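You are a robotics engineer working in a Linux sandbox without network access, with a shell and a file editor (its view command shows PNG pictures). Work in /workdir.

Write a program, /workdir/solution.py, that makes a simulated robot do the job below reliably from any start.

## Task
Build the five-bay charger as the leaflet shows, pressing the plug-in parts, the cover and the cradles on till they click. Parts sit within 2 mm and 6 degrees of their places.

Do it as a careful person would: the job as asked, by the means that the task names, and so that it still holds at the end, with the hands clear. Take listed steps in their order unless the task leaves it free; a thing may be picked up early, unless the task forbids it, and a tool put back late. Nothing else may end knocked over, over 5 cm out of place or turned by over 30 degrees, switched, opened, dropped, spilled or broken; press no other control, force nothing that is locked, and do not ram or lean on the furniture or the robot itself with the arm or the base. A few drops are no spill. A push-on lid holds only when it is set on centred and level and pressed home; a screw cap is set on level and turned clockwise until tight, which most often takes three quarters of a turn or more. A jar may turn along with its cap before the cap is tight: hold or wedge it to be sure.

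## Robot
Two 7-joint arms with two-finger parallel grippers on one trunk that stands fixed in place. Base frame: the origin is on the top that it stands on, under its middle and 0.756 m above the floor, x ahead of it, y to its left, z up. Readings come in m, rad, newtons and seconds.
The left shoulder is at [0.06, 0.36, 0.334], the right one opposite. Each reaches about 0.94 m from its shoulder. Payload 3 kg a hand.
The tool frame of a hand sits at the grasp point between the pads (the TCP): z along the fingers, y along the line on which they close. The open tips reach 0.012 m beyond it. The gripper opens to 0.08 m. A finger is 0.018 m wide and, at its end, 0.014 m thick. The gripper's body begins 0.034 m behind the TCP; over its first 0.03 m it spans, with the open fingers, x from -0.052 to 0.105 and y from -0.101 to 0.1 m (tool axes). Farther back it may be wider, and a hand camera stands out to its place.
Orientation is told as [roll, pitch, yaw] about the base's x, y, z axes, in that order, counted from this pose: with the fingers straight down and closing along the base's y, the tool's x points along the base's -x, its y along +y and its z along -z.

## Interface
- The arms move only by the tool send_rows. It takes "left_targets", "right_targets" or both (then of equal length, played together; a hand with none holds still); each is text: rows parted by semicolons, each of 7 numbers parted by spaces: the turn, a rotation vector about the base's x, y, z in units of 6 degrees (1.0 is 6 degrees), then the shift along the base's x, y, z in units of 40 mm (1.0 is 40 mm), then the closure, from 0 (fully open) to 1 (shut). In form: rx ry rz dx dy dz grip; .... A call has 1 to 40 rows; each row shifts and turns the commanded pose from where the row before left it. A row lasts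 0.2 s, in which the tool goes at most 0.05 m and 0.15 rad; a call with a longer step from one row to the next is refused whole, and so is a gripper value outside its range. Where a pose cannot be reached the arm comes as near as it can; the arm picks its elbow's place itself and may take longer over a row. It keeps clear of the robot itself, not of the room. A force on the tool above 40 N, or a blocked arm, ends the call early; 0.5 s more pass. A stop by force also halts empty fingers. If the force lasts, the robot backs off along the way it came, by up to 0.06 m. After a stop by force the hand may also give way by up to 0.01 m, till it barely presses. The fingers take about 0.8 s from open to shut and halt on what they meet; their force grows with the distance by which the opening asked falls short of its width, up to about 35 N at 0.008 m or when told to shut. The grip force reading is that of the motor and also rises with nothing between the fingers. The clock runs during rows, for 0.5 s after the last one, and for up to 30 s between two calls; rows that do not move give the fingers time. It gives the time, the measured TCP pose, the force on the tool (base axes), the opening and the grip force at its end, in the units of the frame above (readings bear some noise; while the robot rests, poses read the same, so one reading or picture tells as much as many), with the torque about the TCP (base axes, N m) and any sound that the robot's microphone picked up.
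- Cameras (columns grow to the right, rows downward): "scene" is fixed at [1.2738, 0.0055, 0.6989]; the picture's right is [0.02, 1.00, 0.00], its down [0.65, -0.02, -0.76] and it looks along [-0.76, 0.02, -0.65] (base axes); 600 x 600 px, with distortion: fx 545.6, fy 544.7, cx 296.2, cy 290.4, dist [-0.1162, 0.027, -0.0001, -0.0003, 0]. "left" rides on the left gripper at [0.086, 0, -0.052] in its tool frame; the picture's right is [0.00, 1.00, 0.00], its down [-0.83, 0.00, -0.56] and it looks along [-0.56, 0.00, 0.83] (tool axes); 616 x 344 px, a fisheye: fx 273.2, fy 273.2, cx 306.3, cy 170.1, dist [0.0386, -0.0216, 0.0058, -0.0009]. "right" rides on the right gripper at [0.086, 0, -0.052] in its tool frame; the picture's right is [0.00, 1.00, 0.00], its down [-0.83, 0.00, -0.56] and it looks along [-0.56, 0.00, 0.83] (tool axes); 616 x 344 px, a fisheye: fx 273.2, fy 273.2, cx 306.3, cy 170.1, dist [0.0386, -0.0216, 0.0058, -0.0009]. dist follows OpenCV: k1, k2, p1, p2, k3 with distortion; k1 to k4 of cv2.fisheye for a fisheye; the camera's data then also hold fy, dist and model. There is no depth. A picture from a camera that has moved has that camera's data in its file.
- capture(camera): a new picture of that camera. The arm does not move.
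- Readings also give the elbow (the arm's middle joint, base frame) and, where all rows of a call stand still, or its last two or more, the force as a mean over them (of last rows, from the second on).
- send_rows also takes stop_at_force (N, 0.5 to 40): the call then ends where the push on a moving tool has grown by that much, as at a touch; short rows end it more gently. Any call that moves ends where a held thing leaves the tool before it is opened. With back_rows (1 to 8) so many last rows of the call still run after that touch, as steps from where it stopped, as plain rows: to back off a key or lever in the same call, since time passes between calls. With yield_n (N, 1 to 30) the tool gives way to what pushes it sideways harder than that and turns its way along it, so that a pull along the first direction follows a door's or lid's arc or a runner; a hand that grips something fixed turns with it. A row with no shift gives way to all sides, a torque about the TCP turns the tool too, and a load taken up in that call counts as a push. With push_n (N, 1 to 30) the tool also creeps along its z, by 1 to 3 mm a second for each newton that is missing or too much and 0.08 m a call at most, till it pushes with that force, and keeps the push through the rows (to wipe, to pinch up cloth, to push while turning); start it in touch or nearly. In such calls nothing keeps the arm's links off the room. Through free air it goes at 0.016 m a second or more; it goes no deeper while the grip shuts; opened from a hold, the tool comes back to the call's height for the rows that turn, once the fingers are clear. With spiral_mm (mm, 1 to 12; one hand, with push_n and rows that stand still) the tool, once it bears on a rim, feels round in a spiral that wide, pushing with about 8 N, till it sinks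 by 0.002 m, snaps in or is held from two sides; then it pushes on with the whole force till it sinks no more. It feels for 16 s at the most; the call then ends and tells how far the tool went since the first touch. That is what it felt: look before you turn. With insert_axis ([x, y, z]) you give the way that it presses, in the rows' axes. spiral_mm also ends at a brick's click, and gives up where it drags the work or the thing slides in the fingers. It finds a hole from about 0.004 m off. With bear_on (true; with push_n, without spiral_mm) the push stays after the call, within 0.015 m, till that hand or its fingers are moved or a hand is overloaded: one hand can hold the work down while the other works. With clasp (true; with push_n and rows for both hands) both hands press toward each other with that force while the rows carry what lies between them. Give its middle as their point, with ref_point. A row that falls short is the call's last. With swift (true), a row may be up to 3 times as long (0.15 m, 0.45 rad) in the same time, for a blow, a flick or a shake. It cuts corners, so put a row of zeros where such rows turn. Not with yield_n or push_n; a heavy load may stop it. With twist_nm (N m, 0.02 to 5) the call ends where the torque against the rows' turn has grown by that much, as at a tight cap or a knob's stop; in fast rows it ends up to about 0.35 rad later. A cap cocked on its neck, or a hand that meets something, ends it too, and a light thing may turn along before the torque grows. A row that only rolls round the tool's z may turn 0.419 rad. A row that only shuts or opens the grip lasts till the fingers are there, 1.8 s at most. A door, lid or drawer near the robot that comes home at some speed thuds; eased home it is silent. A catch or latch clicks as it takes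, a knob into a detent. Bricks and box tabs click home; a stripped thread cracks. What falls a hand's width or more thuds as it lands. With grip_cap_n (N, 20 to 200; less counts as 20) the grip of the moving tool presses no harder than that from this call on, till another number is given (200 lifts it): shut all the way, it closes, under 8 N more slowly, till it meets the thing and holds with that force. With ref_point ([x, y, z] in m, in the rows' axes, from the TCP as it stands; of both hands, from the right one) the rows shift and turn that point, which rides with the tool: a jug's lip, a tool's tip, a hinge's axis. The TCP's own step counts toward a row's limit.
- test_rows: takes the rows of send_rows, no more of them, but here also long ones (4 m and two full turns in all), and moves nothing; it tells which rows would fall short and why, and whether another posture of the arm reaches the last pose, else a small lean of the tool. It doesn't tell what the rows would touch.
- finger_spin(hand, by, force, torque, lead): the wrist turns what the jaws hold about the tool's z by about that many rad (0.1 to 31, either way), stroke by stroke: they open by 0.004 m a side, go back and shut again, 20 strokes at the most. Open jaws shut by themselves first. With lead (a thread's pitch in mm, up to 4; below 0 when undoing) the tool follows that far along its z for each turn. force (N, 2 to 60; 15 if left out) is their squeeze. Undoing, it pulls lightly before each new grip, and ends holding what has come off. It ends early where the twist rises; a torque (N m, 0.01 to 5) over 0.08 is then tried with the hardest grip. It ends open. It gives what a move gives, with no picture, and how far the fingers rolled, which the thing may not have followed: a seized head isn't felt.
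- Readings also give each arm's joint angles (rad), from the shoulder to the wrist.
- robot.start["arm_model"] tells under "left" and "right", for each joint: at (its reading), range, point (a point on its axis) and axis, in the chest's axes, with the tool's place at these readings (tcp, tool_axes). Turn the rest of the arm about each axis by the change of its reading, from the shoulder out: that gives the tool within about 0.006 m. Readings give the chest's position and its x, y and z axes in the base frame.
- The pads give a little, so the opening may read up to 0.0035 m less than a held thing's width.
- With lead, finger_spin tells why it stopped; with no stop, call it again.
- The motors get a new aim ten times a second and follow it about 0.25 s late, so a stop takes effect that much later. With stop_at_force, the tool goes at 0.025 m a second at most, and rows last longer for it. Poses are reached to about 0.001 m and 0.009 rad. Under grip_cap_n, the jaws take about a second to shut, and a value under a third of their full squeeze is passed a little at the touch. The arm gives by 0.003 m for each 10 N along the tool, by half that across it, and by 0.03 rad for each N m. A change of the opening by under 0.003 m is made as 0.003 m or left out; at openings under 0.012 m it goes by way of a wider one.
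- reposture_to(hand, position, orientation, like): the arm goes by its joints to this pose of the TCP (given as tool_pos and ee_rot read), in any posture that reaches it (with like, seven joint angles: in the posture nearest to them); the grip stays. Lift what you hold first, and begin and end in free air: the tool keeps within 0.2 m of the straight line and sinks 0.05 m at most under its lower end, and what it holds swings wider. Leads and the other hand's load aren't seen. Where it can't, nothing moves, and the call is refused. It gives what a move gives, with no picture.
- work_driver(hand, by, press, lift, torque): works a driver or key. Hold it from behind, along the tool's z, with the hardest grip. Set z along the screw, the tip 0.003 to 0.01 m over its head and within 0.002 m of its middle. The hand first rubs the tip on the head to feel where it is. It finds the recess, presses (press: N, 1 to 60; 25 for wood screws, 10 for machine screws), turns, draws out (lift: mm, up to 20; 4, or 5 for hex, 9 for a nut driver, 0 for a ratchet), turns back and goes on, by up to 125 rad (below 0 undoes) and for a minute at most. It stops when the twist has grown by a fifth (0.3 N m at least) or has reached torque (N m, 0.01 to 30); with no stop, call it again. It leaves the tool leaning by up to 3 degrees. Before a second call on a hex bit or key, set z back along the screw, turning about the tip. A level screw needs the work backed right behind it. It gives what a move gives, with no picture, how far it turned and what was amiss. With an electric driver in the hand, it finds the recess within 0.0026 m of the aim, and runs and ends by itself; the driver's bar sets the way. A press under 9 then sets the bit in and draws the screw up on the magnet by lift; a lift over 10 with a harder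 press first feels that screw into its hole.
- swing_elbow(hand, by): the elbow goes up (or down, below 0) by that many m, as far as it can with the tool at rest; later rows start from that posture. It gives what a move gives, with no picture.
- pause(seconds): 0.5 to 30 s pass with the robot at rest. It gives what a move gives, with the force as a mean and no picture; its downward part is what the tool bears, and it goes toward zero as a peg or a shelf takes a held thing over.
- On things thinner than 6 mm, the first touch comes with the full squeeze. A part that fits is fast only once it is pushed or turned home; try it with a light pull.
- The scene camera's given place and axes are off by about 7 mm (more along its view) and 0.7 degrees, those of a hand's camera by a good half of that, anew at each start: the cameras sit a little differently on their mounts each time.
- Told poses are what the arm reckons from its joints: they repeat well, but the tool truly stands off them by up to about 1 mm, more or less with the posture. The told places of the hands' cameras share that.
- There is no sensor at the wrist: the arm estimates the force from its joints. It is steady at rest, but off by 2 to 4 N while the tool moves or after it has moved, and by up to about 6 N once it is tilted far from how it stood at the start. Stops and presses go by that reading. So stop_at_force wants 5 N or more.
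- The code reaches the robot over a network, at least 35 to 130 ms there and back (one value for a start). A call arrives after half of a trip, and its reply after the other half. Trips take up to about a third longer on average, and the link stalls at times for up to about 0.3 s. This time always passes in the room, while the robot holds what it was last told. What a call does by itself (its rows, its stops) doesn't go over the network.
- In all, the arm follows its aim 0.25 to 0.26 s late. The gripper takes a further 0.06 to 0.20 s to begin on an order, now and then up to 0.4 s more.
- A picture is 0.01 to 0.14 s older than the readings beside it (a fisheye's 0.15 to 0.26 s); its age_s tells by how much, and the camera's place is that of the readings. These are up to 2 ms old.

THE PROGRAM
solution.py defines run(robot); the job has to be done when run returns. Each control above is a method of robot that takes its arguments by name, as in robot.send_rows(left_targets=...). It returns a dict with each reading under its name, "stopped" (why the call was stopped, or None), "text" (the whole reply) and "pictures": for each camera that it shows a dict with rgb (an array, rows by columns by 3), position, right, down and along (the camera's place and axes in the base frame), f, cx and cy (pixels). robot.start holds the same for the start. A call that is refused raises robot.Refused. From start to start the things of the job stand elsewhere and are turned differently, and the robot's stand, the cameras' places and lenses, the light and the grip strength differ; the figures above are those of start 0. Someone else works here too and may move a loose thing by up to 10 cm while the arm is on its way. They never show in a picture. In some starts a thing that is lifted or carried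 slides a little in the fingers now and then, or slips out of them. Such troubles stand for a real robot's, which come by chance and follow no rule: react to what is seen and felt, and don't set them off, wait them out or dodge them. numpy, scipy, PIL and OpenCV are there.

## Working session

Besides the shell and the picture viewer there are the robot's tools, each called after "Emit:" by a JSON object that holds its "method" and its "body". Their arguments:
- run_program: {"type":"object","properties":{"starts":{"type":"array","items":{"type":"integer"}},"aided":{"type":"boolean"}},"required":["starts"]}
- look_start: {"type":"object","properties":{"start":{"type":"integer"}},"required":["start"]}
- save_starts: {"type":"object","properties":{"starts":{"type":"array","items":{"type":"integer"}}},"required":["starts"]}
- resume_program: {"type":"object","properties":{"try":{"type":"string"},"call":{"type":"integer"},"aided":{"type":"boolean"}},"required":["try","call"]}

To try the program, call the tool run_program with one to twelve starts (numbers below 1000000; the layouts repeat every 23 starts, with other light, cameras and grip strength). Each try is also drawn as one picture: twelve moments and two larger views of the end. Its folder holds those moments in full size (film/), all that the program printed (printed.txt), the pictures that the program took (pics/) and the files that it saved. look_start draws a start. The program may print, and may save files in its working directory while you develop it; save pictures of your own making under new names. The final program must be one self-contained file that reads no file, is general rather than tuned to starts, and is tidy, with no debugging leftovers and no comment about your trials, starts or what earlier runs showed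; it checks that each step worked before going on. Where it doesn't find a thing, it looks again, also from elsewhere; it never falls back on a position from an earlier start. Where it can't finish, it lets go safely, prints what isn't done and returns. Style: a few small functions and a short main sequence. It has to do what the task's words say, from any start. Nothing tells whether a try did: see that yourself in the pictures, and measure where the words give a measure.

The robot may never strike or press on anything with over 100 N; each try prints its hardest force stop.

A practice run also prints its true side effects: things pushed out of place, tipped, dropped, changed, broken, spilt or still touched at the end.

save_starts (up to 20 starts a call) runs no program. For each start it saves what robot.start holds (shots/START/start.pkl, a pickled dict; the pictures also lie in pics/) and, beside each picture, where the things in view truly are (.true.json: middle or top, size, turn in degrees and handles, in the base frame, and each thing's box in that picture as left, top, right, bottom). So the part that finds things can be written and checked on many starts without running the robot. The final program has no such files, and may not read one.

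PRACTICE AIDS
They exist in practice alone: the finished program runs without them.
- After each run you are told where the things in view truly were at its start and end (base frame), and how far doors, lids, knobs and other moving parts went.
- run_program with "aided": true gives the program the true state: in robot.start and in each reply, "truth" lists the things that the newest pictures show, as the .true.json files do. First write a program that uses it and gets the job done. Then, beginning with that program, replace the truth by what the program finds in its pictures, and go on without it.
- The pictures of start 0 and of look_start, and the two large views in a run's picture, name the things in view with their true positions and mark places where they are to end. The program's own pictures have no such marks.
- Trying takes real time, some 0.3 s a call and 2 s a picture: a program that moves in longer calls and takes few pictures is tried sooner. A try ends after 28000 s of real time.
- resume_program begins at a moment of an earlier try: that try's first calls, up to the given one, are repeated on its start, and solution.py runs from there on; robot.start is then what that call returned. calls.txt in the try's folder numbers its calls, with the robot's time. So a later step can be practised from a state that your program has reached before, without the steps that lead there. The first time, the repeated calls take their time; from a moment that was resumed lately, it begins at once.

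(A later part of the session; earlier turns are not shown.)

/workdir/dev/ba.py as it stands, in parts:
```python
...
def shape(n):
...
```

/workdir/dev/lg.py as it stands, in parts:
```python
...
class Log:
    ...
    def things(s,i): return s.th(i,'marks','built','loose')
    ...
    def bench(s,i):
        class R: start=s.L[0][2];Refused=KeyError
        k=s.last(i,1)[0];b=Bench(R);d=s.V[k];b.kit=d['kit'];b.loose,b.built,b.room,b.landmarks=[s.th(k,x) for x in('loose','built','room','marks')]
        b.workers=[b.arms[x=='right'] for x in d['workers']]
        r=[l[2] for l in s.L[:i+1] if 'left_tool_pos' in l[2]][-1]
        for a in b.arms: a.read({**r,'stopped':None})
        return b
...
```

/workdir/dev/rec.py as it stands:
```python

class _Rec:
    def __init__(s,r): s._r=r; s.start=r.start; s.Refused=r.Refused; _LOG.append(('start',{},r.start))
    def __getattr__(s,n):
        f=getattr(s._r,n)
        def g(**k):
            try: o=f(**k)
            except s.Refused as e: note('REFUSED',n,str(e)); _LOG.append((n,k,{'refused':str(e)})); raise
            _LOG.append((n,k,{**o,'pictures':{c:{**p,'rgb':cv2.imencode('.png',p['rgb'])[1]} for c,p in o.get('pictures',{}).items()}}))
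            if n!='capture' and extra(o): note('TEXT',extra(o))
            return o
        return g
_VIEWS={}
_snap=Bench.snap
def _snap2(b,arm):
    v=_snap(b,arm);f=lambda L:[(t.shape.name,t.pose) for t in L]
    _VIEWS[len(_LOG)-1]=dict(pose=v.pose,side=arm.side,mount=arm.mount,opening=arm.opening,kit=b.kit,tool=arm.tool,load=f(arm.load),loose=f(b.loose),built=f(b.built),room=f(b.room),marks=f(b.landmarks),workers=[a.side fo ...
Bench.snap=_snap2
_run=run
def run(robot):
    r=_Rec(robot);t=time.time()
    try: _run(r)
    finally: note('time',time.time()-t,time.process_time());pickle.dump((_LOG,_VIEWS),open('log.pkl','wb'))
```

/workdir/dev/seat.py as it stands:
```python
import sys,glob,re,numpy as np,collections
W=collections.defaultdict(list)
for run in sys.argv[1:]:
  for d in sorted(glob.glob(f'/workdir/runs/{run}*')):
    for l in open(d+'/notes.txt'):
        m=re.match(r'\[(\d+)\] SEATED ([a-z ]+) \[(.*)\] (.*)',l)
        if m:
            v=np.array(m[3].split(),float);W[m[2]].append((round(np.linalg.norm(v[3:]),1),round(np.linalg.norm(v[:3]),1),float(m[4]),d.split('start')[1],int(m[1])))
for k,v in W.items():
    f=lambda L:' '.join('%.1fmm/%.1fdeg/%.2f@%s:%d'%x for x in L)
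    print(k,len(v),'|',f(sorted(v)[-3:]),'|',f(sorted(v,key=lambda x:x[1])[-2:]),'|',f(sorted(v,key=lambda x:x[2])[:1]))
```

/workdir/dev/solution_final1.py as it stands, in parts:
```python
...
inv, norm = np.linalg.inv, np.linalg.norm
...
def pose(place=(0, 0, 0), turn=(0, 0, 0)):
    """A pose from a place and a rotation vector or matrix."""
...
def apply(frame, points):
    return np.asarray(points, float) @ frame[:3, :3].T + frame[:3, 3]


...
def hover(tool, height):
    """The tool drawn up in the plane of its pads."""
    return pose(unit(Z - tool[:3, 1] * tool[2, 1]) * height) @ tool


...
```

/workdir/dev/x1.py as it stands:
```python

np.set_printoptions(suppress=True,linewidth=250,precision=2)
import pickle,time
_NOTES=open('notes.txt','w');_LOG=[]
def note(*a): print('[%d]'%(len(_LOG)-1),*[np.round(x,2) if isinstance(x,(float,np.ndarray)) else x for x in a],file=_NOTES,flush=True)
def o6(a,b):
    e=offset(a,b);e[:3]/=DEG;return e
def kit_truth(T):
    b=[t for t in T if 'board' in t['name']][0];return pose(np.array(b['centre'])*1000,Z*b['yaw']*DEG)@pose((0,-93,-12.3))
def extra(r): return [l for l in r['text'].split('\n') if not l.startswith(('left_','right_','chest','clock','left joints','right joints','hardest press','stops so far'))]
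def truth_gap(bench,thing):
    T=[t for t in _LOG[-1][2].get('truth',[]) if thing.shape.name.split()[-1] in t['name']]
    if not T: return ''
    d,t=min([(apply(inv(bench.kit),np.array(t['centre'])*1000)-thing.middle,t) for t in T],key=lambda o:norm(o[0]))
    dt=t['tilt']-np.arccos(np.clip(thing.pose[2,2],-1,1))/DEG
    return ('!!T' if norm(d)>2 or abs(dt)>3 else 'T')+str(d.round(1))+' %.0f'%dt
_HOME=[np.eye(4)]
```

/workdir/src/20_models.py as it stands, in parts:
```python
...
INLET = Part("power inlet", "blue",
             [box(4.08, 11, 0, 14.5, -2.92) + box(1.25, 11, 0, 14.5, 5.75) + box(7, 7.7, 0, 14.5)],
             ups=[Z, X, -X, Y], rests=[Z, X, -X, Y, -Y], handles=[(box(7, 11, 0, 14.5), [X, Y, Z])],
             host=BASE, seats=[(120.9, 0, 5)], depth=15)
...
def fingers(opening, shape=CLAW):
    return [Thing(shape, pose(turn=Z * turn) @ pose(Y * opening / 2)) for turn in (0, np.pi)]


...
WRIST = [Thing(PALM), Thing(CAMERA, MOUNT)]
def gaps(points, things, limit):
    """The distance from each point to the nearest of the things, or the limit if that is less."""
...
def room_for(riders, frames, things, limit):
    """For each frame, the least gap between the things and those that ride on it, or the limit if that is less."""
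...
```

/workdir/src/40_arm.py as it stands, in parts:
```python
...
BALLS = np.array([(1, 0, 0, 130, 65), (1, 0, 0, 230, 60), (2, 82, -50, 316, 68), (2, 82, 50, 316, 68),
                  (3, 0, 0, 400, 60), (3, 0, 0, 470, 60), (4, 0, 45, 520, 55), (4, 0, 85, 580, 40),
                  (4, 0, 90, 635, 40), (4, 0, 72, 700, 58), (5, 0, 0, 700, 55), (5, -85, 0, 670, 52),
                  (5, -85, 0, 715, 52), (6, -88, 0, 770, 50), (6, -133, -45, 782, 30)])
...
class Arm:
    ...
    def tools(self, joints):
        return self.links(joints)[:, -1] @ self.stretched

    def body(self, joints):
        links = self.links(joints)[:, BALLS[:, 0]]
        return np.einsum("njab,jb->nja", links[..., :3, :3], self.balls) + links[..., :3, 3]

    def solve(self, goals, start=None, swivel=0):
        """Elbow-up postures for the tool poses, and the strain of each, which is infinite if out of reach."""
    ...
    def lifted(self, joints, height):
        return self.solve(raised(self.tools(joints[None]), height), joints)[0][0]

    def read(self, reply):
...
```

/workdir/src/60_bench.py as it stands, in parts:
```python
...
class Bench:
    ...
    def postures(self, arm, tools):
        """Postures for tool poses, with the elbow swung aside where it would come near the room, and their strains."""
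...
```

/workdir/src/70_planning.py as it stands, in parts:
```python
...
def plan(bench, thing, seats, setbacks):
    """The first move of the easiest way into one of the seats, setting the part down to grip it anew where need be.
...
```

```bash
cd /workdir && bash dev/build.sh dev/x1.py dev/rec.py && tail -5 solution.py && cat dev/build.sh dev/final.sh && grep -c drop solution.py
```

```text
1661 solution.py
_run=run
def run(robot):
    r=_Rec(robot);t=time.time()
    try: _run(r)
    finally: note('time',time.time()-t,time.process_time());pickle.dump((_LOG,_VIEWS),open('log.pkl','wb'))
#!/bin/bash
# build.sh [extra files]: solution.py = src + extras
cd /workdir; cat src/*.py "$@" > solution.py; python3 -m py_compile solution.py && wc -l solution.py
#!/bin/bash
cd /workdir; cat src/*.py | grep -v '^\s*note(' > solution.py; python3 -m py_compile solution.py && wc -l solution.py
0
```

Emit:
{"method": "run_program", "body": {"starts": [4640,4663,4709,4686,4778,4801]}}

```text
start 4640: the program ran to its end; ended at 1909 s after 1199 calls; force stops 0; side effects: none; picture: runs/047_start4640/film.png
truly, at the start (base frame, m): power inlet middle [0.467, -0.267, 0.013], turned 29.0 degrees; ballast bar middle [0.464, -0.024, 0.011], turned -146.0 degrees; ballast bar middle [0.845, 0.108, 0.011], turned -86.0 degrees; charger circuit board middle [0.649, -0.049, 0.018], turned 14.0 degrees; contact block middle [0.826, -0.164, 0.012], turned -139.0 degrees; contact block middle [0.889, 0.02, 0.012], turned 55.0 degrees; contact block middle [1.021, 0.029, 0.003], turned -13.0 degrees; contact block middle [0.838, -0.027, 0.012], turned -166.0 degrees; contact block middle [0.807, -0.058, 0.012], turned -30.0 degrees; controller module middle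 [0.964, 0.084, 0.013], turned 130.0 degrees; charger cover middle [0.629, 0.033, 0.02], turned 14.0 degrees; charger cradle middle [0.503, -0.205, 0.02], turned 14.0 degrees; charger cradle middle [0.434, -0.194, 0.02], turned -111.0 degrees; charger cradle middle [0.371, -0.238, 0.02], turned 14.0 degrees; charger cradle middle [0.764, -0.202, 0.018], turned 142.0 degrees; charger cradle middle [0.328, -0.088, 0.02], turned -114.0 degrees
truly, at the end (base frame, m): power inlet middle [0.792, -0.112, 0.018], turned 14.0 degrees; contact block middle [0.763, -0.113, 0.034], turned -166.0 degrees; contact block middle [0.674, -0.135, 0.034], turned 14.0 degrees; contact block middle [0.629, -0.146, 0.034], turned 14.0 degrees; contact block middle [0.584, -0.157, 0.034], turned -166.0 degrees; contact block middle [0.718, -0.124, 0.034], turned -164.0 degrees; charger cover middle [0.674, -0.14, 0.032], turned 14.0 degrees; charger cradle middle [0.674, -0.14, 0.052], turned 14.0 degrees; charger cradle middle [0.585, -0.162, 0.052], turned 14.0 degrees; charger cradle middle [0.719, -0.13, 0.052], turned 13.0 degrees; charger cradle middle [0.764, -0.119, 0.052], turned 13.0 degrees; charger cradle middle [0.63, -0.151, 0.052], turned 13.0 degrees
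Setback: the contact block slipped out of the fingers.
The charger is built.

start 4663: the program ran to its end; ended at 2155 s after 1319 calls; force stops 0; side effects: none; picture: runs/047_start4663/film.png
truly, at the start (base frame, m): power inlet middle [0.467, -0.267, 0.015], turned 29.0 degrees; ballast bar middle [0.464, -0.024, 0.013], turned -146.0 degrees; ballast bar middle [0.845, 0.108, 0.013], turned -86.0 degrees; charger circuit board middle [0.649, -0.049, 0.02], turned 14.0 degrees; contact block middle [0.826, -0.165, 0.014], turned -139.0 degrees; contact block middle [0.889, 0.02, 0.014], turned 55.0 degrees; contact block middle [1.021, 0.028, 0.005], turned -13.0 degrees; contact block middle [0.838, -0.027, 0.014], turned -166.0 degrees; contact block middle [0.807, -0.058, 0.014], turned -30.0 degrees; controller module middle [0.964, 0.084, 0.015], turned 130.0 degrees; charger cover middle [0.629, 0.032, 0.022], turned 14.0 degrees; charger cradle middle [0.503, -0.205, 0.022], turned 14.0 degrees; charger cradle middle [0.434, -0.195, 0.022], turned -111.0 degrees; charger cradle middle [0.371, -0.238, 0.022], turned 14.0 degrees; charger cradle middle [0.764, -0.203, 0.02], turned 142.0 degrees; charger cradle middle [0.328, -0.088, 0.022], turned -114.0 degrees
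truly, at the end (base frame, m): power inlet middle [0.789, -0.114, 0.02], turned 14.0 degrees; contact block middle [0.761, -0.115, 0.037], turned -166.0 degrees; contact block middle [0.671, -0.137, 0.037], turned 13.0 degrees; contact block middle [0.626, -0.148, 0.037], turned -166.0 degrees; contact block middle [0.582, -0.159, 0.037], turned -166.0 degrees; contact block middle [0.716, -0.126, 0.037], turned -167.0 degrees; charger cover middle [0.672, -0.143, 0.034], turned 14.0 degrees; charger cradle middle [0.672, -0.143, 0.054], turned 14.0 degrees; charger cradle middle [0.583, -0.165, 0.054], turned 14.0 degrees; charger cradle middle [0.717, -0.132, 0.054], turned 14.0 degrees; charger cradle middle [0.761, -0.121, 0.054], turned 14.0 degrees; charger cradle middle [0.627, -0.154, 0.054], turned 14.0 degrees
Setback: there is no clear way for the right arm.
Setback: the ballast bar slipped out of the fingers.
The charger is built.

start 4709: the program ran to its end; ended at 1957 s after 1224 calls; force stops 0; side effects: none; picture: runs/047_start4709/film.png
truly, at the start (base frame, m): power inlet middle [0.467, -0.267, 0.009], turned 29.0 degrees; ballast bar middle [0.464, -0.024, 0.007], turned -146.0 degrees; ballast bar middle [0.845, 0.108, 0.007], turned -86.0 degrees; charger circuit board middle [0.649, -0.049, 0.014], turned 14.0 degrees; contact block middle [0.826, -0.165, 0.008], turned -139.0 degrees; contact block middle [0.889, 0.02, 0.008], turned 55.0 degrees; contact block middle [1.021, 0.028, -0.001], turned -13.0 degrees; contact block middle [0.838, -0.027, 0.008], turned -166.0 degrees; contact block middle [0.807, -0.058, 0.008], turned -30.0 degrees; controller module middle [0.964, 0.084, 0.009], turned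 130.0 degrees; charger cover middle [0.629, 0.032, 0.015], turned 14.0 degrees; charger cradle middle [0.503, -0.205, 0.016], turned 14.0 degrees; charger cradle middle [0.434, -0.195, 0.016], turned -111.0 degrees; charger cradle middle [0.371, -0.238, 0.016], turned 14.0 degrees; charger cradle middle [0.764, -0.203, 0.014], turned 142.0 degrees; charger cradle middle [0.328, -0.088, 0.016], turned -114.0 degrees
truly, at the end (base frame, m): power inlet middle [0.79, -0.111, 0.014], turned 13.0 degrees; contact block middle [0.626, -0.143, 0.03], turned -167.0 degrees; contact block middle [0.581, -0.154, 0.03], turned -168.0 degrees; charger cover middle [0.673, -0.139, 0.027], turned 13.0 degrees; charger cradle middle [0.628, -0.15, 0.047], turned 13.0 degrees; charger cradle middle [0.717, -0.128, 0.047], turned 13.0 degrees; charger cradle middle [0.673, -0.139, 0.047], turned 14.0 degrees; charger cradle middle [0.762, -0.118, 0.047], turned 13.0 degrees; charger cradle middle [0.583, -0.16, 0.047], turned 14.0 degrees
Setback: the fingers missed the contact block.
The charger is built.

start 4686: the program ran to its end; ended at 2122 s after 1312 calls; force stops 0; side effects: none; picture: runs/047_start4686/film.png
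truly, at the start (base frame, m): power inlet middle [0.467, -0.267, 0.012], turned 29.0 degrees; ballast bar middle [0.464, -0.024, 0.01], turned -146.0 degrees; ballast bar middle [0.845, 0.108, 0.01], turned -86.0 degrees; charger circuit board middle [0.649, -0.049, 0.017], turned 14.0 degrees; contact block middle [0.826, -0.165, 0.011], turned -139.0 degrees; contact block middle [0.889, 0.02, 0.011], turned 55.0 degrees; contact block middle [1.021, 0.028, 0.002], turned -13.0 degrees; contact block middle [0.838, -0.027, 0.011], turned -166.0 degrees; contact block middle [0.807, -0.058, 0.011], turned -30.0 degrees; controller module middle [0.964, 0.084, 0.012], turned 130.0 degrees; charger cover middle [0.629, 0.032, 0.018], turned 14.0 degrees; charger cradle middle [0.503, -0.205, 0.019], turned 14.0 degrees; charger cradle middle [0.434, -0.195, 0.019], turned -111.0 degrees; charger cradle middle [0.371, -0.238, 0.019], turned 14.0 degrees; charger cradle middle [0.764, -0.203, 0.017], turned 142.0 degrees; charger cradle middle [0.328, -0.088, 0.019], turned -114.0 degrees
truly, at the end (base frame, m): power inlet middle [0.79, -0.112, 0.017], turned 14.0 degrees; charger circuit board middle [0.673, -0.141, 0.022], turned 14.0 degrees; contact block middle [0.76, -0.113, 0.033], turned -167.0 degrees; contact block middle [0.671, -0.135, 0.033], turned 14.0 degrees; contact block middle [0.626, -0.146, 0.033], turned 14.0 degrees; contact block middle [0.582, -0.157, 0.033], turned -167.0 degrees; contact block middle [0.716, -0.124, 0.033], turned -166.0 degrees; charger cover middle [0.673, -0.141, 0.031], turned 14.0 degrees; charger cradle middle [0.673, -0.141, 0.05], turned 14.0 degrees; charger cradle middle [0.583, -0.163, 0.05], turned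 14.0 degrees; charger cradle middle [0.717, -0.13, 0.05], turned 14.0 degrees; charger cradle middle [0.762, -0.119, 0.05], turned 13.0 degrees; charger cradle middle [0.628, -0.152, 0.05], turned 13.0 degrees
The charger is built.

start 4778: the program ran to its end; ended at 1969 s after 1212 calls; force stops 0; side effects: none; picture: runs/047_start4778/film.png
truly, at the start (base frame, m): power inlet middle [0.467, -0.267, 0.014], turned 29.0 degrees; ballast bar middle [0.464, -0.024, 0.012], turned -146.0 degrees; ballast bar middle [0.845, 0.108, 0.012], turned -86.0 degrees; charger circuit board middle [0.649, -0.049, 0.019], turned 14.0 degrees; contact block middle [0.826, -0.165, 0.013], turned -139.0 degrees; contact block middle [0.889, 0.02, 0.013], turned 55.0 degrees; contact block middle [1.021, 0.028, 0.004], turned -13.0 degrees; contact block middle [0.838, -0.027, 0.013], turned -166.0 degrees; contact block middle [0.807, -0.058, 0.013], turned -30.0 degrees; controller module middle [0.964, 0.084, 0.014], turned 130.0 degrees; charger cover middle [0.629, 0.032, 0.021], turned 14.0 degrees; charger cradle middle [0.503, -0.205, 0.021], turned 14.0 degrees; charger cradle middle [0.434, -0.195, 0.021], turned -111.0 degrees; charger cradle middle [0.371, -0.238, 0.021], turned 14.0 degrees; charger cradle middle [0.764, -0.203, 0.019], turned 142.0 degrees; charger cradle middle [0.328, -0.088, 0.021], turned -114.0 degrees
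truly, at the end (base frame, m): power inlet middle [0.789, -0.111, 0.019], turned 13.0 degrees; contact block middle [0.625, -0.143, 0.036], turned 13.0 degrees; contact block middle [0.581, -0.154, 0.036], turned -166.0 degrees; charger cover middle [0.671, -0.139, 0.033], turned 13.0 degrees; charger cradle middle [0.627, -0.15, 0.053], turned 14.0 degrees; charger cradle middle [0.716, -0.128, 0.053], turned 13.0 degrees; charger cradle middle [0.671, -0.139, 0.053], turned 13.0 degrees; charger cradle middle [0.761, -0.118, 0.053], turned 13.0 degrees; charger cradle middle [0.582, -0.16, 0.053], turned 13.0 degrees
The charger is built.

start 4801: the program ran to its end; ended at 2772 s after 1607 calls; force stops 0; side effects: none; picture: runs/047_start4801/film.png
truly, at the start (base frame, m): power inlet middle [0.467, -0.267, 0.01], turned 29.0 degrees; ballast bar middle [0.464, -0.024, 0.008], turned -146.0 degrees; ballast bar middle [0.845, 0.108, 0.008], turned -86.0 degrees; charger circuit board middle [0.649, -0.049, 0.015], turned 14.0 degrees; contact block middle [0.826, -0.164, 0.009], turned -139.0 degrees; contact block middle [0.889, 0.02, 0.009], turned 55.0 degrees; contact block middle [1.021, 0.029, 0.0], turned -13.0 degrees; contact block middle [0.838, -0.027, 0.009], turned -166.0 degrees; contact block middle [0.807, -0.058, 0.009], turned -30.0 degrees; controller module middle [0.964, 0.084, 0.01], turned 130.0 degrees; charger cover middle [0.629, 0.033, 0.017], turned 14.0 degrees; charger cradle middle [0.503, -0.205, 0.018], turned 14.0 degrees; charger cradle middle [0.434, -0.194, 0.018], turned -111.0 degrees; charger cradle middle [0.371, -0.238, 0.018], turned 14.0 degrees; charger cradle middle [0.764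, -0.202, 0.015], turned 142.0 degrees; charger cradle middle [0.328, -0.088, 0.018], turned -114.0 degrees
truly, at the end (base frame, m): power inlet middle [0.788, -0.113, 0.015], turned 14.0 degrees; charger circuit board middle [0.671, -0.141, 0.021], turned 14.0 degrees; contact block middle [0.759, -0.113, 0.032], turned -167.0 degrees; contact block middle [0.67, -0.135, 0.032], turned 14.0 degrees; contact block middle [0.625, -0.146, 0.032], turned -166.0 degrees; contact block middle [0.58, -0.157, 0.032], turned -166.0 degrees; contact block middle [0.714, -0.124, 0.032], turned -166.0 degrees; charger cover middle [0.671, -0.141, 0.029], turned 14.0 degrees; charger cradle middle [0.671, -0.141, 0.049], turned 14.0 degrees; charger cradle middle [0.582, -0.163, 0.049], turned 13.0 degrees; charger cradle middle [0.716, -0.13, 0.049], turned 14.0 degrees; charger cradle middle [0.761, -0.12, 0.049], turned 14.0 degrees; charger cradle middle [0.626, -0.152, 0.049], turned 14.0 degrees
Setback: there is no clear way for the right arm.
Setback: there is no clear way for the right arm.
Setback: there is no clear way for the right arm.
Setback: there is no clear way for the right arm.
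Setback: the contact block lies out of reach.
Setback: the contact block lies out of reach.
Setback: the contact block lies out of reach.
The charger is built.
```

```bash
cd /workdir && cat dev/n.sh; grep -n -E 'TROUBLE|stroke|raked|dipped|survey|tray' runs/047_start4801/printed.txt | cut -c1-330; echo; grep -n -E 'TROUBLE|stroke|raked|dipped|tray' runs/047_start4663/printed.txt | cut -c1-250; python3 dev/seat.py 047
```

```text
# n.sh run from to : compact notes
sed -E 's/; the commanded pose[^"'"'"']*('"'"'s line, as far along as the tool got)?//; s/the force on the tool changed by as much as was asked/FORCE/; s/it sank and bears again, or is held from two sides/sank/; s/the (left|right) tool went since the first touch/went/; s/stopped in row ([0-9]+) \((l|r)[a-z]+ hand\)/stop \1/; s/contact |controller |circuit //g' runs/$1/notes.txt | sed 's/array(//g; s/np.float64(//g; s/)//g; s/  */ /g; s/\[ /[/g; s/ \]/]/g; s/\. / /g; s/\([ \[-]\)0\./\1./g' | awk -F'[][]' -v a=${2:-0} -v b=${3:-99999} '$2>=a && $2<=b' | grep -v survey | cut -c1-${4:-330}

power inlet 6 | 0.6mm/0.9deg/0.84@4801:477 0.6mm/1.1deg/0.78@4778:230 0.9mm/1.6deg/0.68@4686:326 | 0.6mm/1.1deg/0.78@4778:230 0.9mm/1.6deg/0.68@4686:326 | 0.9mm/1.6deg/0.68@4686:326
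ballast bar 12 | 0.8mm/0.2deg/0.63@4778:303 0.8mm/0.8deg/0.69@4801:554 0.8mm/1.0deg/0.79@4778:265 | 0.8mm/0.8deg/0.69@4801:554 0.8mm/1.0deg/0.79@4778:265 | 0.8mm/0.2deg/0.63@4778:303
circuit board 12 | 0.6mm/0.8deg/0.72@4778:854 0.7mm/0.7deg/0.71@4686:960 0.8mm/0.8deg/0.67@4663:936 | 0.5mm/0.8deg/0.69@4801:1254 0.3mm/1.0deg/0.67@4709:870 | 0.5mm/0.4deg/0.65@4778:335
controller module 6 | 0.7mm/2.5deg/0.48@4640:381 0.8mm/2.0deg/0.53@4686:493 1.2mm/3.1deg/0.46@4709:386 | 0.7mm/2.5deg/0.48@4640:381 1.2mm/3.1deg/0.46@4709:386 | 1.2mm/3.1deg/0.46@4709:386
contact block 30 | 0.5mm/1.0deg/0.61@4686:572 0.6mm/1.4deg/0.57@4709:458 0.6mm/1.6deg/0.56@4801:702 | 0.4mm/1.7deg/0.65@4663:691 0.3mm/2.4deg/0.65@4640:457 | 0.3mm/1.1deg/0.54@4801:931
cover 6 | 0.5mm/0.2deg/0.65@4709:994 0.7mm/0.2deg/0.67@4640:972 0.8mm/0.7deg/0.66@4778:984 | 0.4mm/0.3deg/0.65@4801:1382 0.8mm/0.7deg/0.66@4778:984 | 0.4mm/0.1deg/0.63@4686:1087
cradle 31 | 1.4mm/0.4deg/0.80@4640:1195 1.4mm/0.4deg/0.87@4778:1077 2.4mm/2.0deg/0.64@4663:1289 | 2.4mm/2.0deg/0.64@4663:1289 0.8mm/2.2deg/0.72@4663:1315 | 2.4mm/2.0deg/0.64@4663:1289
```

View /workdir/runs/047_start4801/film.png

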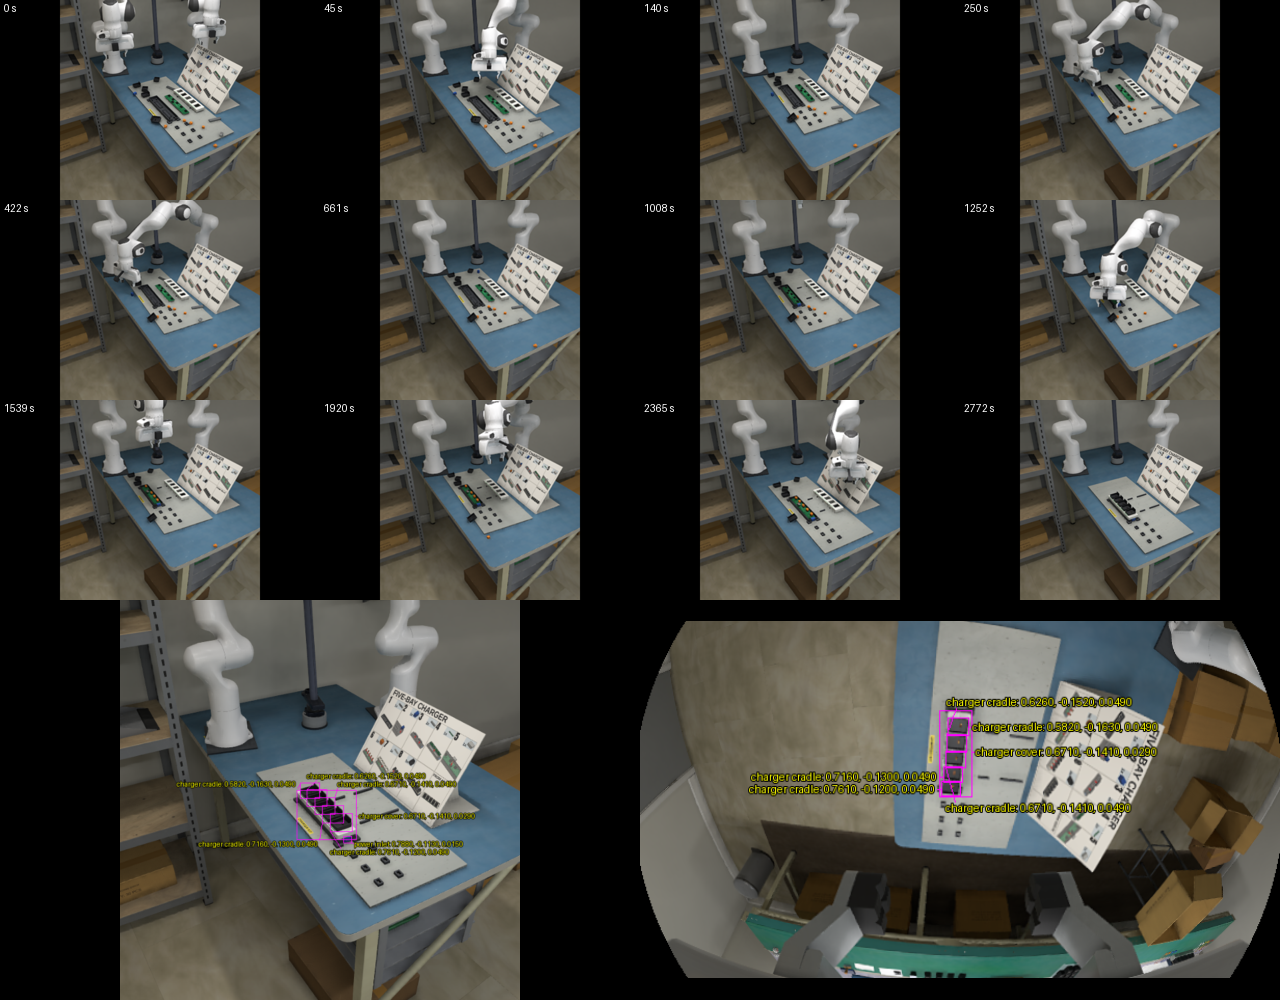

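```bash
cd /workdir && bash dev/n.sh 047_start4801 0 99999 300 | grep -E -B2 'TROUBLE|stroke|raked' | cut -c1-260 | head -90; echo ======;  bash dev/n.sh 047_start4663 0 99999 300 | grep -E -B4 'TROUBLE' | cut -c1-260
```

```text
[160] inspect power inlet [-72.65 -98.09 1.99] 16 ([-72.3, -100.8, 1.9], .53
[160] plan 13.39 right 14.0 [4.5 0 -14.] twist 0 tilt [50, 40, 30] [-279.74 180.45 1.05] [0 .17 .98]
[165] TROUBLE there is no clear way for the right arm
[174] inspect power inlet [-72.29 -100.76 1.92] 16 ([-72.3, -99.4, 2.], .77
[174] plan 14.17 right 14.0 [4.5 0 -14.] twist 0 tilt [50, 40, 30] [-279.74 180.45 1.05] [0 .17 .98]
[178] TROUBLE there is no clear way for the right arm
[187] inspect power inlet [-72.34 -99.4 1.97] 16 ([-72 , -97.8, 2.3], .72
[187] plan 16.23 right 14.0 [4.5 0 -14.] twist 0 tilt [50, 40, 30] [-279.55 180.26 1.05] [0 .17 .98]
[191] TROUBLE there is no clear way for the right arm
--
[259] last look [-.24 -.1 .31 1.2 .45 .04] .7 .72 101
[261] gripped 14.0 12.9 [.39 .97 .97] [.6 1.7 .3]
[262] TROUBLE there is no clear way for the right arm
--
[940] inspect block [531.07 111.66 -3.01] 16 ([531.1, 111.5, -2.], .56
[947] inspect cover [3.32 176.25 14.57] 16 ([3.1, 176.3, 13.2], .58
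[947] stroke
[947] TROUBLE the block lies out of reach
[954] inspect block [531.11 111.51 -2.04] 16 ([530.8, 111.4, -2.1], .55
[960] inspect cover [3.1 176.34 13.24] 16 ([2.6, 176 , 12.6], .6
[960] stroke
[960] TROUBLE the block lies out of reach
[967] inspect block [530.8 111.39 -2.06] 16 ([530.8, 111.5, -3.], .57
[973] inspect cover [2.62 175.98 12.62] 16 ([2.4, 174.4, 12.], .64
[973] stroke
[973] TROUBLE the block lies out of reach
[1028] inspect block [530.75 111.77 -2.92] 16 ([530.9, 111.4, -3.], .56
[1035] inspect cover [3.72 176.72 14.03] 16 ([3.1, 175.9, 12.2], .63
[1035] stroke (-6.3, 'right', [.77, 0 , -.64], [-164.55, -196.11, .]
--
[1045] gripped 58.0 58.1 [-.41 .7 -.79] [-1.4 .2 .9]
[1053] dipped [.12 -.12 -.1 -1.21 .32 -1.24] [.5 -.4 .2] 
[1054] raked [.11 -.06 -.21 -165.39 -194.42 -1.14] [.1 1.5 -1.]
======
[113] cal left .37 [0 -0 0 8.41 3.58 -4.16] [0 0 -0 -.68 -1.25 -.17]
[152] tray [0 0 -4.43 1.11 2.98 .42]
[158] inspect power inlet [-50.32 -95.95 2.04] 16 ([-50 , -95.7, 1.9], .7
[158] plan 13.44 right 14.0 [4.5 0 -14.] twist 0 tilt [50, 40, 30] [-279.74 180.45 1.05] [0 .17 .98]
[163] TROUBLE there is no clear way for the right arm
--
[299] plan 6.18 right 16.0 [0 0 -12.] twist 0 tilt [0, 0, 0] [50 0 2.5] [0 0 1.]
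[307] last look [-.05 0 -.22 -.16 .15 -.14] .68 .73 101
[309] gripped 16.0 15.2 [.32 .29 .05] [.6 1.3 .7]
[311] TEXT ['stopped (right hand: the held thing left the tool']
[311] TROUBLE the ballast bar slipped out of the fingers
```

```bash
cd /workdir && cat dev/x1.py dev/rec.py dev/lg.py; cat dev/res.py; ls runs/047_start4801; bash dev/n.sh 047_start4801 100 480 250 | cut -c1-200 | grep -v -E 'load|line'
```

```text
np.set_printoptions(suppress=True,linewidth=250,precision=2)
import pickle,time
_NOTES=open('notes.txt','w');_LOG=[]
def note(*a): print('[%d]'%(len(_LOG)-1),*[np.round(x,2) if isinstance(x,(float,np.ndarray)) else x for x in a],file=_NOTES,flush=True)
def o6(a,b):
    e=offset(a,b);e[:3]/=DEG;return e
def kit_truth(T):
    b=[t for t in T if 'board' in t['name']][0];return pose(np.array(b['centre'])*1000,Z*b['yaw']*DEG)@pose((0,-93,-12.3))
def extra(r): return [l for l in r['text'].split('\n') if not l.startswith(('left_','right_','chest','clock','left joints','right joints','hardest press','stops so far'))]
def truth_gap(bench,thing):
    T=[t for t in _LOG[-1][2].get('truth',[]) if thing.shape.name.split()[-1] in t['name']]
    if not T: return ''
    d,t=min([(apply(inv(bench.kit),np.array(t['centre'])*1000)-thing.middle,t) for t in T],key=lambda o:norm(o[0]))
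    dt=t['tilt']-np.arccos(np.clip(thing.pose[2,2],-1,1))/DEG
    return ('!!T' if norm(d)>2 or abs(dt)>3 else 'T')+str(d.round(1))+' %.0f'%dt
_HOME=[np.eye(4)]

class _Rec:
    def __init__(s,r): s._r=r; s.start=r.start; s.Refused=r.Refused; _LOG.append(('start',{},r.start))
    def __getattr__(s,n):
        f=getattr(s._r,n)
        def g(**k):
            try: o=f(**k)
            except s.Refused as e: note('REFUSED',n,str(e)); _LOG.append((n,k,{'refused':str(e)})); raise
            _LOG.append((n,k,{**o,'pictures':{c:{**p,'rgb':cv2.imencode('.png',p['rgb'])[1]} for c,p in o.get('pictures',{}).items()}}))
            if n!='capture' and extra(o): note('TEXT',extra(o))
            return o
        return g
_VIEWS={}
_snap=Bench.snap
def _snap2(b,arm):
    v=_snap(b,arm);f=lambda L:[(t.shape.name,t.pose) for t in L]
    _VIEWS[len(_LOG)-1]=dict(pose=v.pose,side=arm.side,mount=arm.mount,opening=arm.opening,kit=b.kit,tool=arm.tool,load=f(arm.load),loose=f(b.loose),built=f(b.built),room=f(b.room),marks=f(b.landmarks),workers=[a.side for a in b.workers]);return v
Bench.snap=_snap2
_run=run
def run(robot):
    r=_Rec(robot);t=time.time()
    try: _run(r)
    finally: note('time',time.time()-t,time.process_time());pickle.dump((_LOG,_VIEWS),open('log.pkl','wb'))
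exec(open('/workdir/dev/dv.py').read())
I=np.eye(4);SH={x.name:x for x in (*LANDMARKS,*NAMES.values(),LEAFLET,TABLE,OUT_OF_BOUNDS,STAND)};SH["pole between the arms"]=STAND;SH["stops, nests and rails on the tray"]=FITTINGS
class Log:
    def __init__(s,run): s.dir=glob.glob(f'/workdir/runs/{run}'+('' if '_' in run else '*'))[0];s.L,s.V=pickle.load(open(s.dir+'/log.pkl','rb'))
    def pic(s,i): p=list(s.L[i][2]['pictures'].values())[0];return {**p,'rgb':cv2.imdecode(p['rgb'],1)}
    def th(s,i,*ks): return [Thing(SH[n],f) for k in ks for n,f in s.V[i][k]]
    def things(s,i): return s.th(i,'marks','built','loose')
    def held(s,i,v): return placed(v.pose@inv(s.V[i]['mount']),s.th(i,'load'))
    def view(s,i,anch=True):
        d=s.V[i];v=View(s.pic(i),d['pose'],gripper(inv(d['mount']),d['opening']))
        if anch: T=s.things(i);anchor(v,T[:3],spread(.12,.5),T+s.held(i,v))
        return v
    def last(s,i,n=3): return [k for k in s.V if k<=i][-n:]
    def views(s,i,n=3): return [s.view(k) for k in s.last(i,n)]
    def truth(s,i,name=''):
        K=s.V[s.last(i,1)[0]]['kit']
        return [(t['name'].split()[-1],apply(inv(K),np.array(t['centre'])*1000).round(1),round(t['yaw']-np.arctan2(K[1,0],K[0,0])/DEG),t['tilt']) for t in s.L[i][2].get('truth',[]) if name in t['name']]
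    def bench(s,i):
        class R: start=s.L[0][2];Refused=KeyError
        k=s.last(i,1)[0];b=Bench(R);d=s.V[k];b.kit=d['kit'];b.loose,b.built,b.room,b.landmarks=[s.th(k,x) for x in('loose','built','room','marks')]
        b.workers=[b.arms[x=='right'] for x in d['workers']]
        r=[l[2] for l in s.L[:i+1] if 'left_tool_pos' in l[2]][-1]
        for a in b.arms: a.read({**r,'stopped':None})
        return b
def sheet(ims,n=3,f='v/a.png'):
    ims=list(ims);ims+=[ims[0]*0]*(-len(ims)%n);cv2.imwrite('/workdir/'+f,np.vstack([np.hstack(ims[i:i+n]) for i in range(0,len(ims),n)]))
# res.py run call script : solution.py = src + state of that moment + script (defines test(bench))
exec(open('/workdir/dev/lg.py').read())
import base64,os
G=Log(sys.argv[1]);i=int(sys.argv[2]);j=min(k for k in G.V if k>i);d=dict(G.V[j]);d['mounts']={v['side']:v['mount'] for k,v in G.V.items() if k<=j or k>100}
open('/tmp/state.py','w').write('''
import base64
_S=pickle.loads(base64.b64decode(%r))
_SH={x.name:x for x in (*LANDMARKS,INLET,BAR,BOARD,MODULE,BLOCK,COVER,CRADLE,LEAFLET,TABLE,OUT_OF_BOUNDS,STAND)};_SH["pole between the arms"]=STAND;_SH["stops, nests and rails on the tray"]=FITTINGS
def tru(bench,*names):
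    T=_LOG[-1][2].get('truth',[]);return [(t['name'].split()[-1],apply(inv(_S['kit']),np.array(t['centre'])*1000).round(1),t['tilt']) for t in T if t['name'].split()[-1] in names]
def run(robot):
    b=Bench(robot);b.kit=_S['kit'];b.loose,b.built,b.room,b.landmarks=[[Thing(_SH[n],f) for n,f in _S[x]] for x in('loose','built','room','marks')]
    b.workers=[b.arms[x=='right'] for x in _S['workers']]
    for a in b.workers: a.mount=_S['mounts'][a.side]
    test(b)
'''%base64.b64encode(pickle.dumps(d)))
os.system('bash /workdir/dev/build.sh dev/x1.py /tmp/state.py %s dev/rec.py'%sys.argv[3])
calls.txt
film
film.png
log.pkl
notes.txt
pics
printed.txt
solution.py
[113] cal left .85 [-.01 .01 0 -5.59 2.71 -1.11] [0 0 -0 -.51 -.74 .87]
[154] tray [0 0 -4.13 .69 4.9 -.27]
[160] inspect power inlet [-72.65 -98.09 1.99] 16 ([-72.3, -100.8, 1.9], .53
[160] plan 13.39 right 14.0 [4.5 0 -14.] twist 0 tilt [50, 40, 30] [-279.74 180.45 1.05] [0 .17 .98]
[165] TROUBLE there is no clear way for the right arm
[174] inspect power inlet [-72.29 -100.76 1.92] 16 ([-72.3, -99.4, 2.], .77
[174] plan 14.17 right 14.0 [4.5 0 -14.] twist 0 tilt [50, 40, 30] [-279.74 180.45 1.05] [0 .17 .98]
[178] TROUBLE there is no clear way for the right arm
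[187] inspect power inlet [-72.34 -99.4 1.97] 16 ([-72 , -97.8, 2.3], .72
[187] plan 16.23 right 14.0 [4.5 0 -14.] twist 0 tilt [50, 40, 30] [-279.55 180.26 1.05] [0 .17 .98]
[191] TROUBLE there is no clear way for the right arm
[250] inspect power inlet [-72.85 -98.19 2.07] 16 ([-72.1, -100.2, 2.5], .72
[250] plan 16.54 right 14.0 [1.5 0 -13.] twist 0 tilt [30, 60, 50] [-279.74 180.45 1.05] [0 .17 .98]
[259] last look [-.24 -.1 .31 1.2 .45 .04] .7 .72 101
[261] gripped 14.0 12.9 [.39 .97 .97] [.6 1.7 .3]
[262] TROUBLE there is no clear way for the right arm
[268] set [.27 .23 .06 -.02 .52 .12] [-.3 1.6 1.3]
[287] inspect power inlet [-72.03 -99.38 2.84] 16 ([-73.4, -99.3, 2.5], .68
[287] plan 22.62 right 14.0 [0 0 -4.] twist 0 tilt [0, 0, 0] [-286.28 176.38 11.] [0 -1 .]
[294] last look [-.18 .39 .21 .69 .24 -.68] .48 .68 126
[296] gripped 14.0 13.6 [-.12 .4 .34] [-2.9 1.9 -.3]
[307] set [-.15 -.2 -.3 -.42 -.43 .22] [-1.9 1.3 .1]
[319] inspect power inlet [-280.41 179.64 11.16] 16 ([-281.4, 179.8, 10.9], .68
[319] plan 17.49 right 14.0 [0 0 -5.] twist 0 tilt [10, 10, 10] [-283.62 173.72 11.] [0 1 .]
[325] last look [.11 .38 .19 .1 -.2 -.27] .58 .68 125
[327] gripped 14.0 13.6 [-.06 .33 -1.1] [-1.2 .8 .2]
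[334] set [-.29 .2 -.26 -.57 .42 .42] [-.7 2.6 -1.3]
[346] inspect power inlet [-280.41 180.48 11.45] 16 ([-280.4, 180.1, 11.2], .67
[346] plan 18.05 right 14.0 [0 0 -6.] twist 0 tilt [20, 20, 20] [-286.28 176.38 11.] [0 -1 .]
[352] last look [.03 .03 .2 .02 .15 -.16] .65 .67 125
[354] gripped 14.0 12.9 [.38 -.14 1.13] [-1.5 0 -2.2]
[361] set [.03 -.13 .27 .79 .48 .78] [-1.4 .4 .4]
[373] inspect power inlet [-279.11 180.31 11.78] 16 ([-278.9, 180.5, 11.2], .69
[373] plan 19.3 right 14.0 [0 0 -6.] twist 0 tilt [20, 20, 20] [-283.62 173.72 11.] [0 1 .]
[379] last look [.17 -.12 .06 .43 -.26 -.26] .62 .69 125
[381] gripped 14.0 13.6 [-.53 -.35 -.94] [-1 .2 -.5]
[388] set [.09 -.16 .15 .8 .02 .71] [-1.8 .3 2.5]
[400] inspect power inlet [-279.19 179.87 11.7] 16
[406] inspect power inlet [-279.19 179.87 11.7] 130 ([-257.1, 131.6, 10.9], .8
[412] inspect power inlet [-257.07 131.63 10.92] 16 ([-257 , 131.3, 11.4], .77
[412] plan 13.3 right 14.0 [1.5 0 -12.] twist 0 tilt [50, 40, 30] [-279.74 180.45 1.05] [0 .17 .98]
[417] last look [0 0 .13 -.02 -.12 -.08] .75 .77 58
[419] gripped 14.0 12.9 [-.79 -.42 .29] [-1.6 .8 -1.4]
[430] set [-.36 .17 .2 -.02 .72 .56] [-3.6 .7 .6]
[446] inspect power inlet [-280.33 179.75 8.89] 16 ([-280.9, 179.4, 7.6], .71
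[446] plan 6.01 right 14.0 [1.5 0 -11.] twist 0 tilt [20, 20, 20] [120.9 0 5.] [0 0 1.]
[452] last look [.21 .04 .29 .41 .05 -.13] .81 .71 128
[454] gripped 14.0 12.9 [-.22 -.35 -.78] [-2 0 -1.2]
[462] down [-0 -.08 .08 .37 .15 -.13] [-2.7 0 .1] 
[464] push [-.02 .03 .04 .37 .35 -.13] [-2.5 -.5 -.4]
[477] SEATED power inlet [.09 .87 .25 .28 .51 -.01] .84
```

```bash
cd /workdir && export OMP_NUM_THREADS=1 OPENBLAS_NUM_THREADS=1 && cat > /tmp/t1.py <<'E'
exec(open('/workdir/dev/lg.py').read())
G=Log('047_start4801')
for i in range(158,168): print(i,G.L[i][0],{k:(v if not isinstance(v,str) else v[:60]) for k,v in G.L[i][1].items()})
b=G.bench(165);T=G.th(174,'loose');b.loose=T
th=[t for t in T if t.shape is INLET][0]
m=plan(b,th,INLET.seats,0);arm=m.arm
tool=th.pose@m.shove@m.grasp
j0=b.postures(arm,tool[None])[0][0];j,st=arm.solve((b.kit@hover(tool,25))[None],j0)
print(j0,j,st,arm.joints,arm.opening)
riders=WRIST+fingers(arm.opening)
for t in b.things()+b.room:
    r=[room_for(riders,inv(b.kit)@arm.tools(np.array([arm.lifted(j[0],l)])),[t],15)[0] for l in (0,10,20,40,90,160,260)]
    g=[(gaps(apply(inv(b.kit),arm.body(np.array([arm.lifted(j[0],l)]))),[t],90)-BALLS[:,4]).min() for l in (0,10,20,40,90,160,260)]
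    if min(r+g)<15: print(t.shape.name,np.round(r,1),np.round(g,1))
E
python3 /tmp/t1.py
```

```text
158 capture {'camera': 'left'}
159 reposture_to {'hand': 'left', 'position': [0.49039535171667364, -0.23047614715126363, 0.06450429627913491], 'orientation': [2.220446049250313e-16, 0.0, 2.2617984085458023], 'like': [0.9405495410594231, 0.9084028621300275, 0.0002921230131657231, 1.384285445440005, -0.00011290282944974695, 0.8488792695468214, -3.080570205899931]}
160 capture {'camera': 'left'}
161 send_rows {'right_targets': '0.00000 0.00000 0.00000 0.00000 0.00000 0.00000 0.72500'}
162 reposture_to {'hand': 'left', 'position': [0.6082405241025701, -0.10393590433360776, 0.24738560179709135], 'orientation': [-0.009747464240840387, 0.008203217943165919, -3.01740598283172], 'like': [0.6795, 0.60975, 0.03375, 1.40775, -0.035250000000000004, 1.12625, -2.295]}
163 reposture_to {'hand': 'left', 'position': [0.6442671202432025, 0.06550099535036773, 0.4181348697937867], 'orientation': [-0.0002086331238349004, 0.016491994123968956, -2.0084860209955044], 'like': [0.453, 0.3065, 0.0225, 1.4385, -0.0235, 1.3975, -1.53]}
164 reposture_to {'hand': 'left', 'position': [0.5908494372074081, 0.23351406709277361, 0.5632853875918695], 'orientation': [0.008724362809027941, 0.009611866000782232, -1.000097252423767], 'like': [0.225, 0.005500000000000005, 0.014, 1.4645000000000001, -0.013, 1.6724999999999999, -0.7625]}
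165 reposture_to {'hand': 'left', 'position': [0.4616096262871464, 0.3599706135523894, 0.6695374118835263], 'orientation': [6.583193077815813e-05, -0.0015674195661221635, 5.3870330416729605e-05], 'like': [0.0, -0.3, 0.0, 1.5, 0.0, 1.94, 0.0]}
166 reposture_to {'hand': 'left', 'position': [0.5951735294022438, 0.21088821398981053, 0.5777561207027077], 'orientation': [-0.001034272634239608, -0.0021414483457018463, -0.8745703484274542], 'like': [0.27221490706389223, 0.056946640552830746, -0.0014728644941265703, 1.3616202742224162, 0.002267754017364922, 1.7218249679710387, -0.6035376676454536]}
167 reposture_to {'hand': 'left', 'position': [0.642457119552985, 0.009160282505067712, 0.4393433825660643], 'orientation': [0.0003650140709297034, -0.0012446827237346803, -1.748491519251619], 'like': [0.5424298141277845, 0.4158932811056615, -0.0009457289882531406, 1.2222405484448327, 0.0015355080347298439, 1.5026499359420775, -1.2070753352909072]}
  plan 13.38 right 14.0 [  4.5   0.  -14. ] twist 0 tilt [50, 40, 30] [-279.74  180.45    1.05] [0.   0.17 0.98]
[-0.31  0.56  0.22  2.31  0.79  0.95  0.36] [[-0.32  0.49  0.22  2.34  0.78  0.99  0.38]] [0.11] [ 0.29 -0.3   0.04  1.5   0.01  1.94 -0.02] 22.0
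power inlet [12. 15. 15. 15. 15. 15. 15.] [22. 22. 22. 22. 22. 22. 22.]
space off the table's corner [15. 15. 15. 15. 15. 15. 15.] [  2.   -3.9  -9.6 -20.3 -32.8 -11.5  17. ]
```

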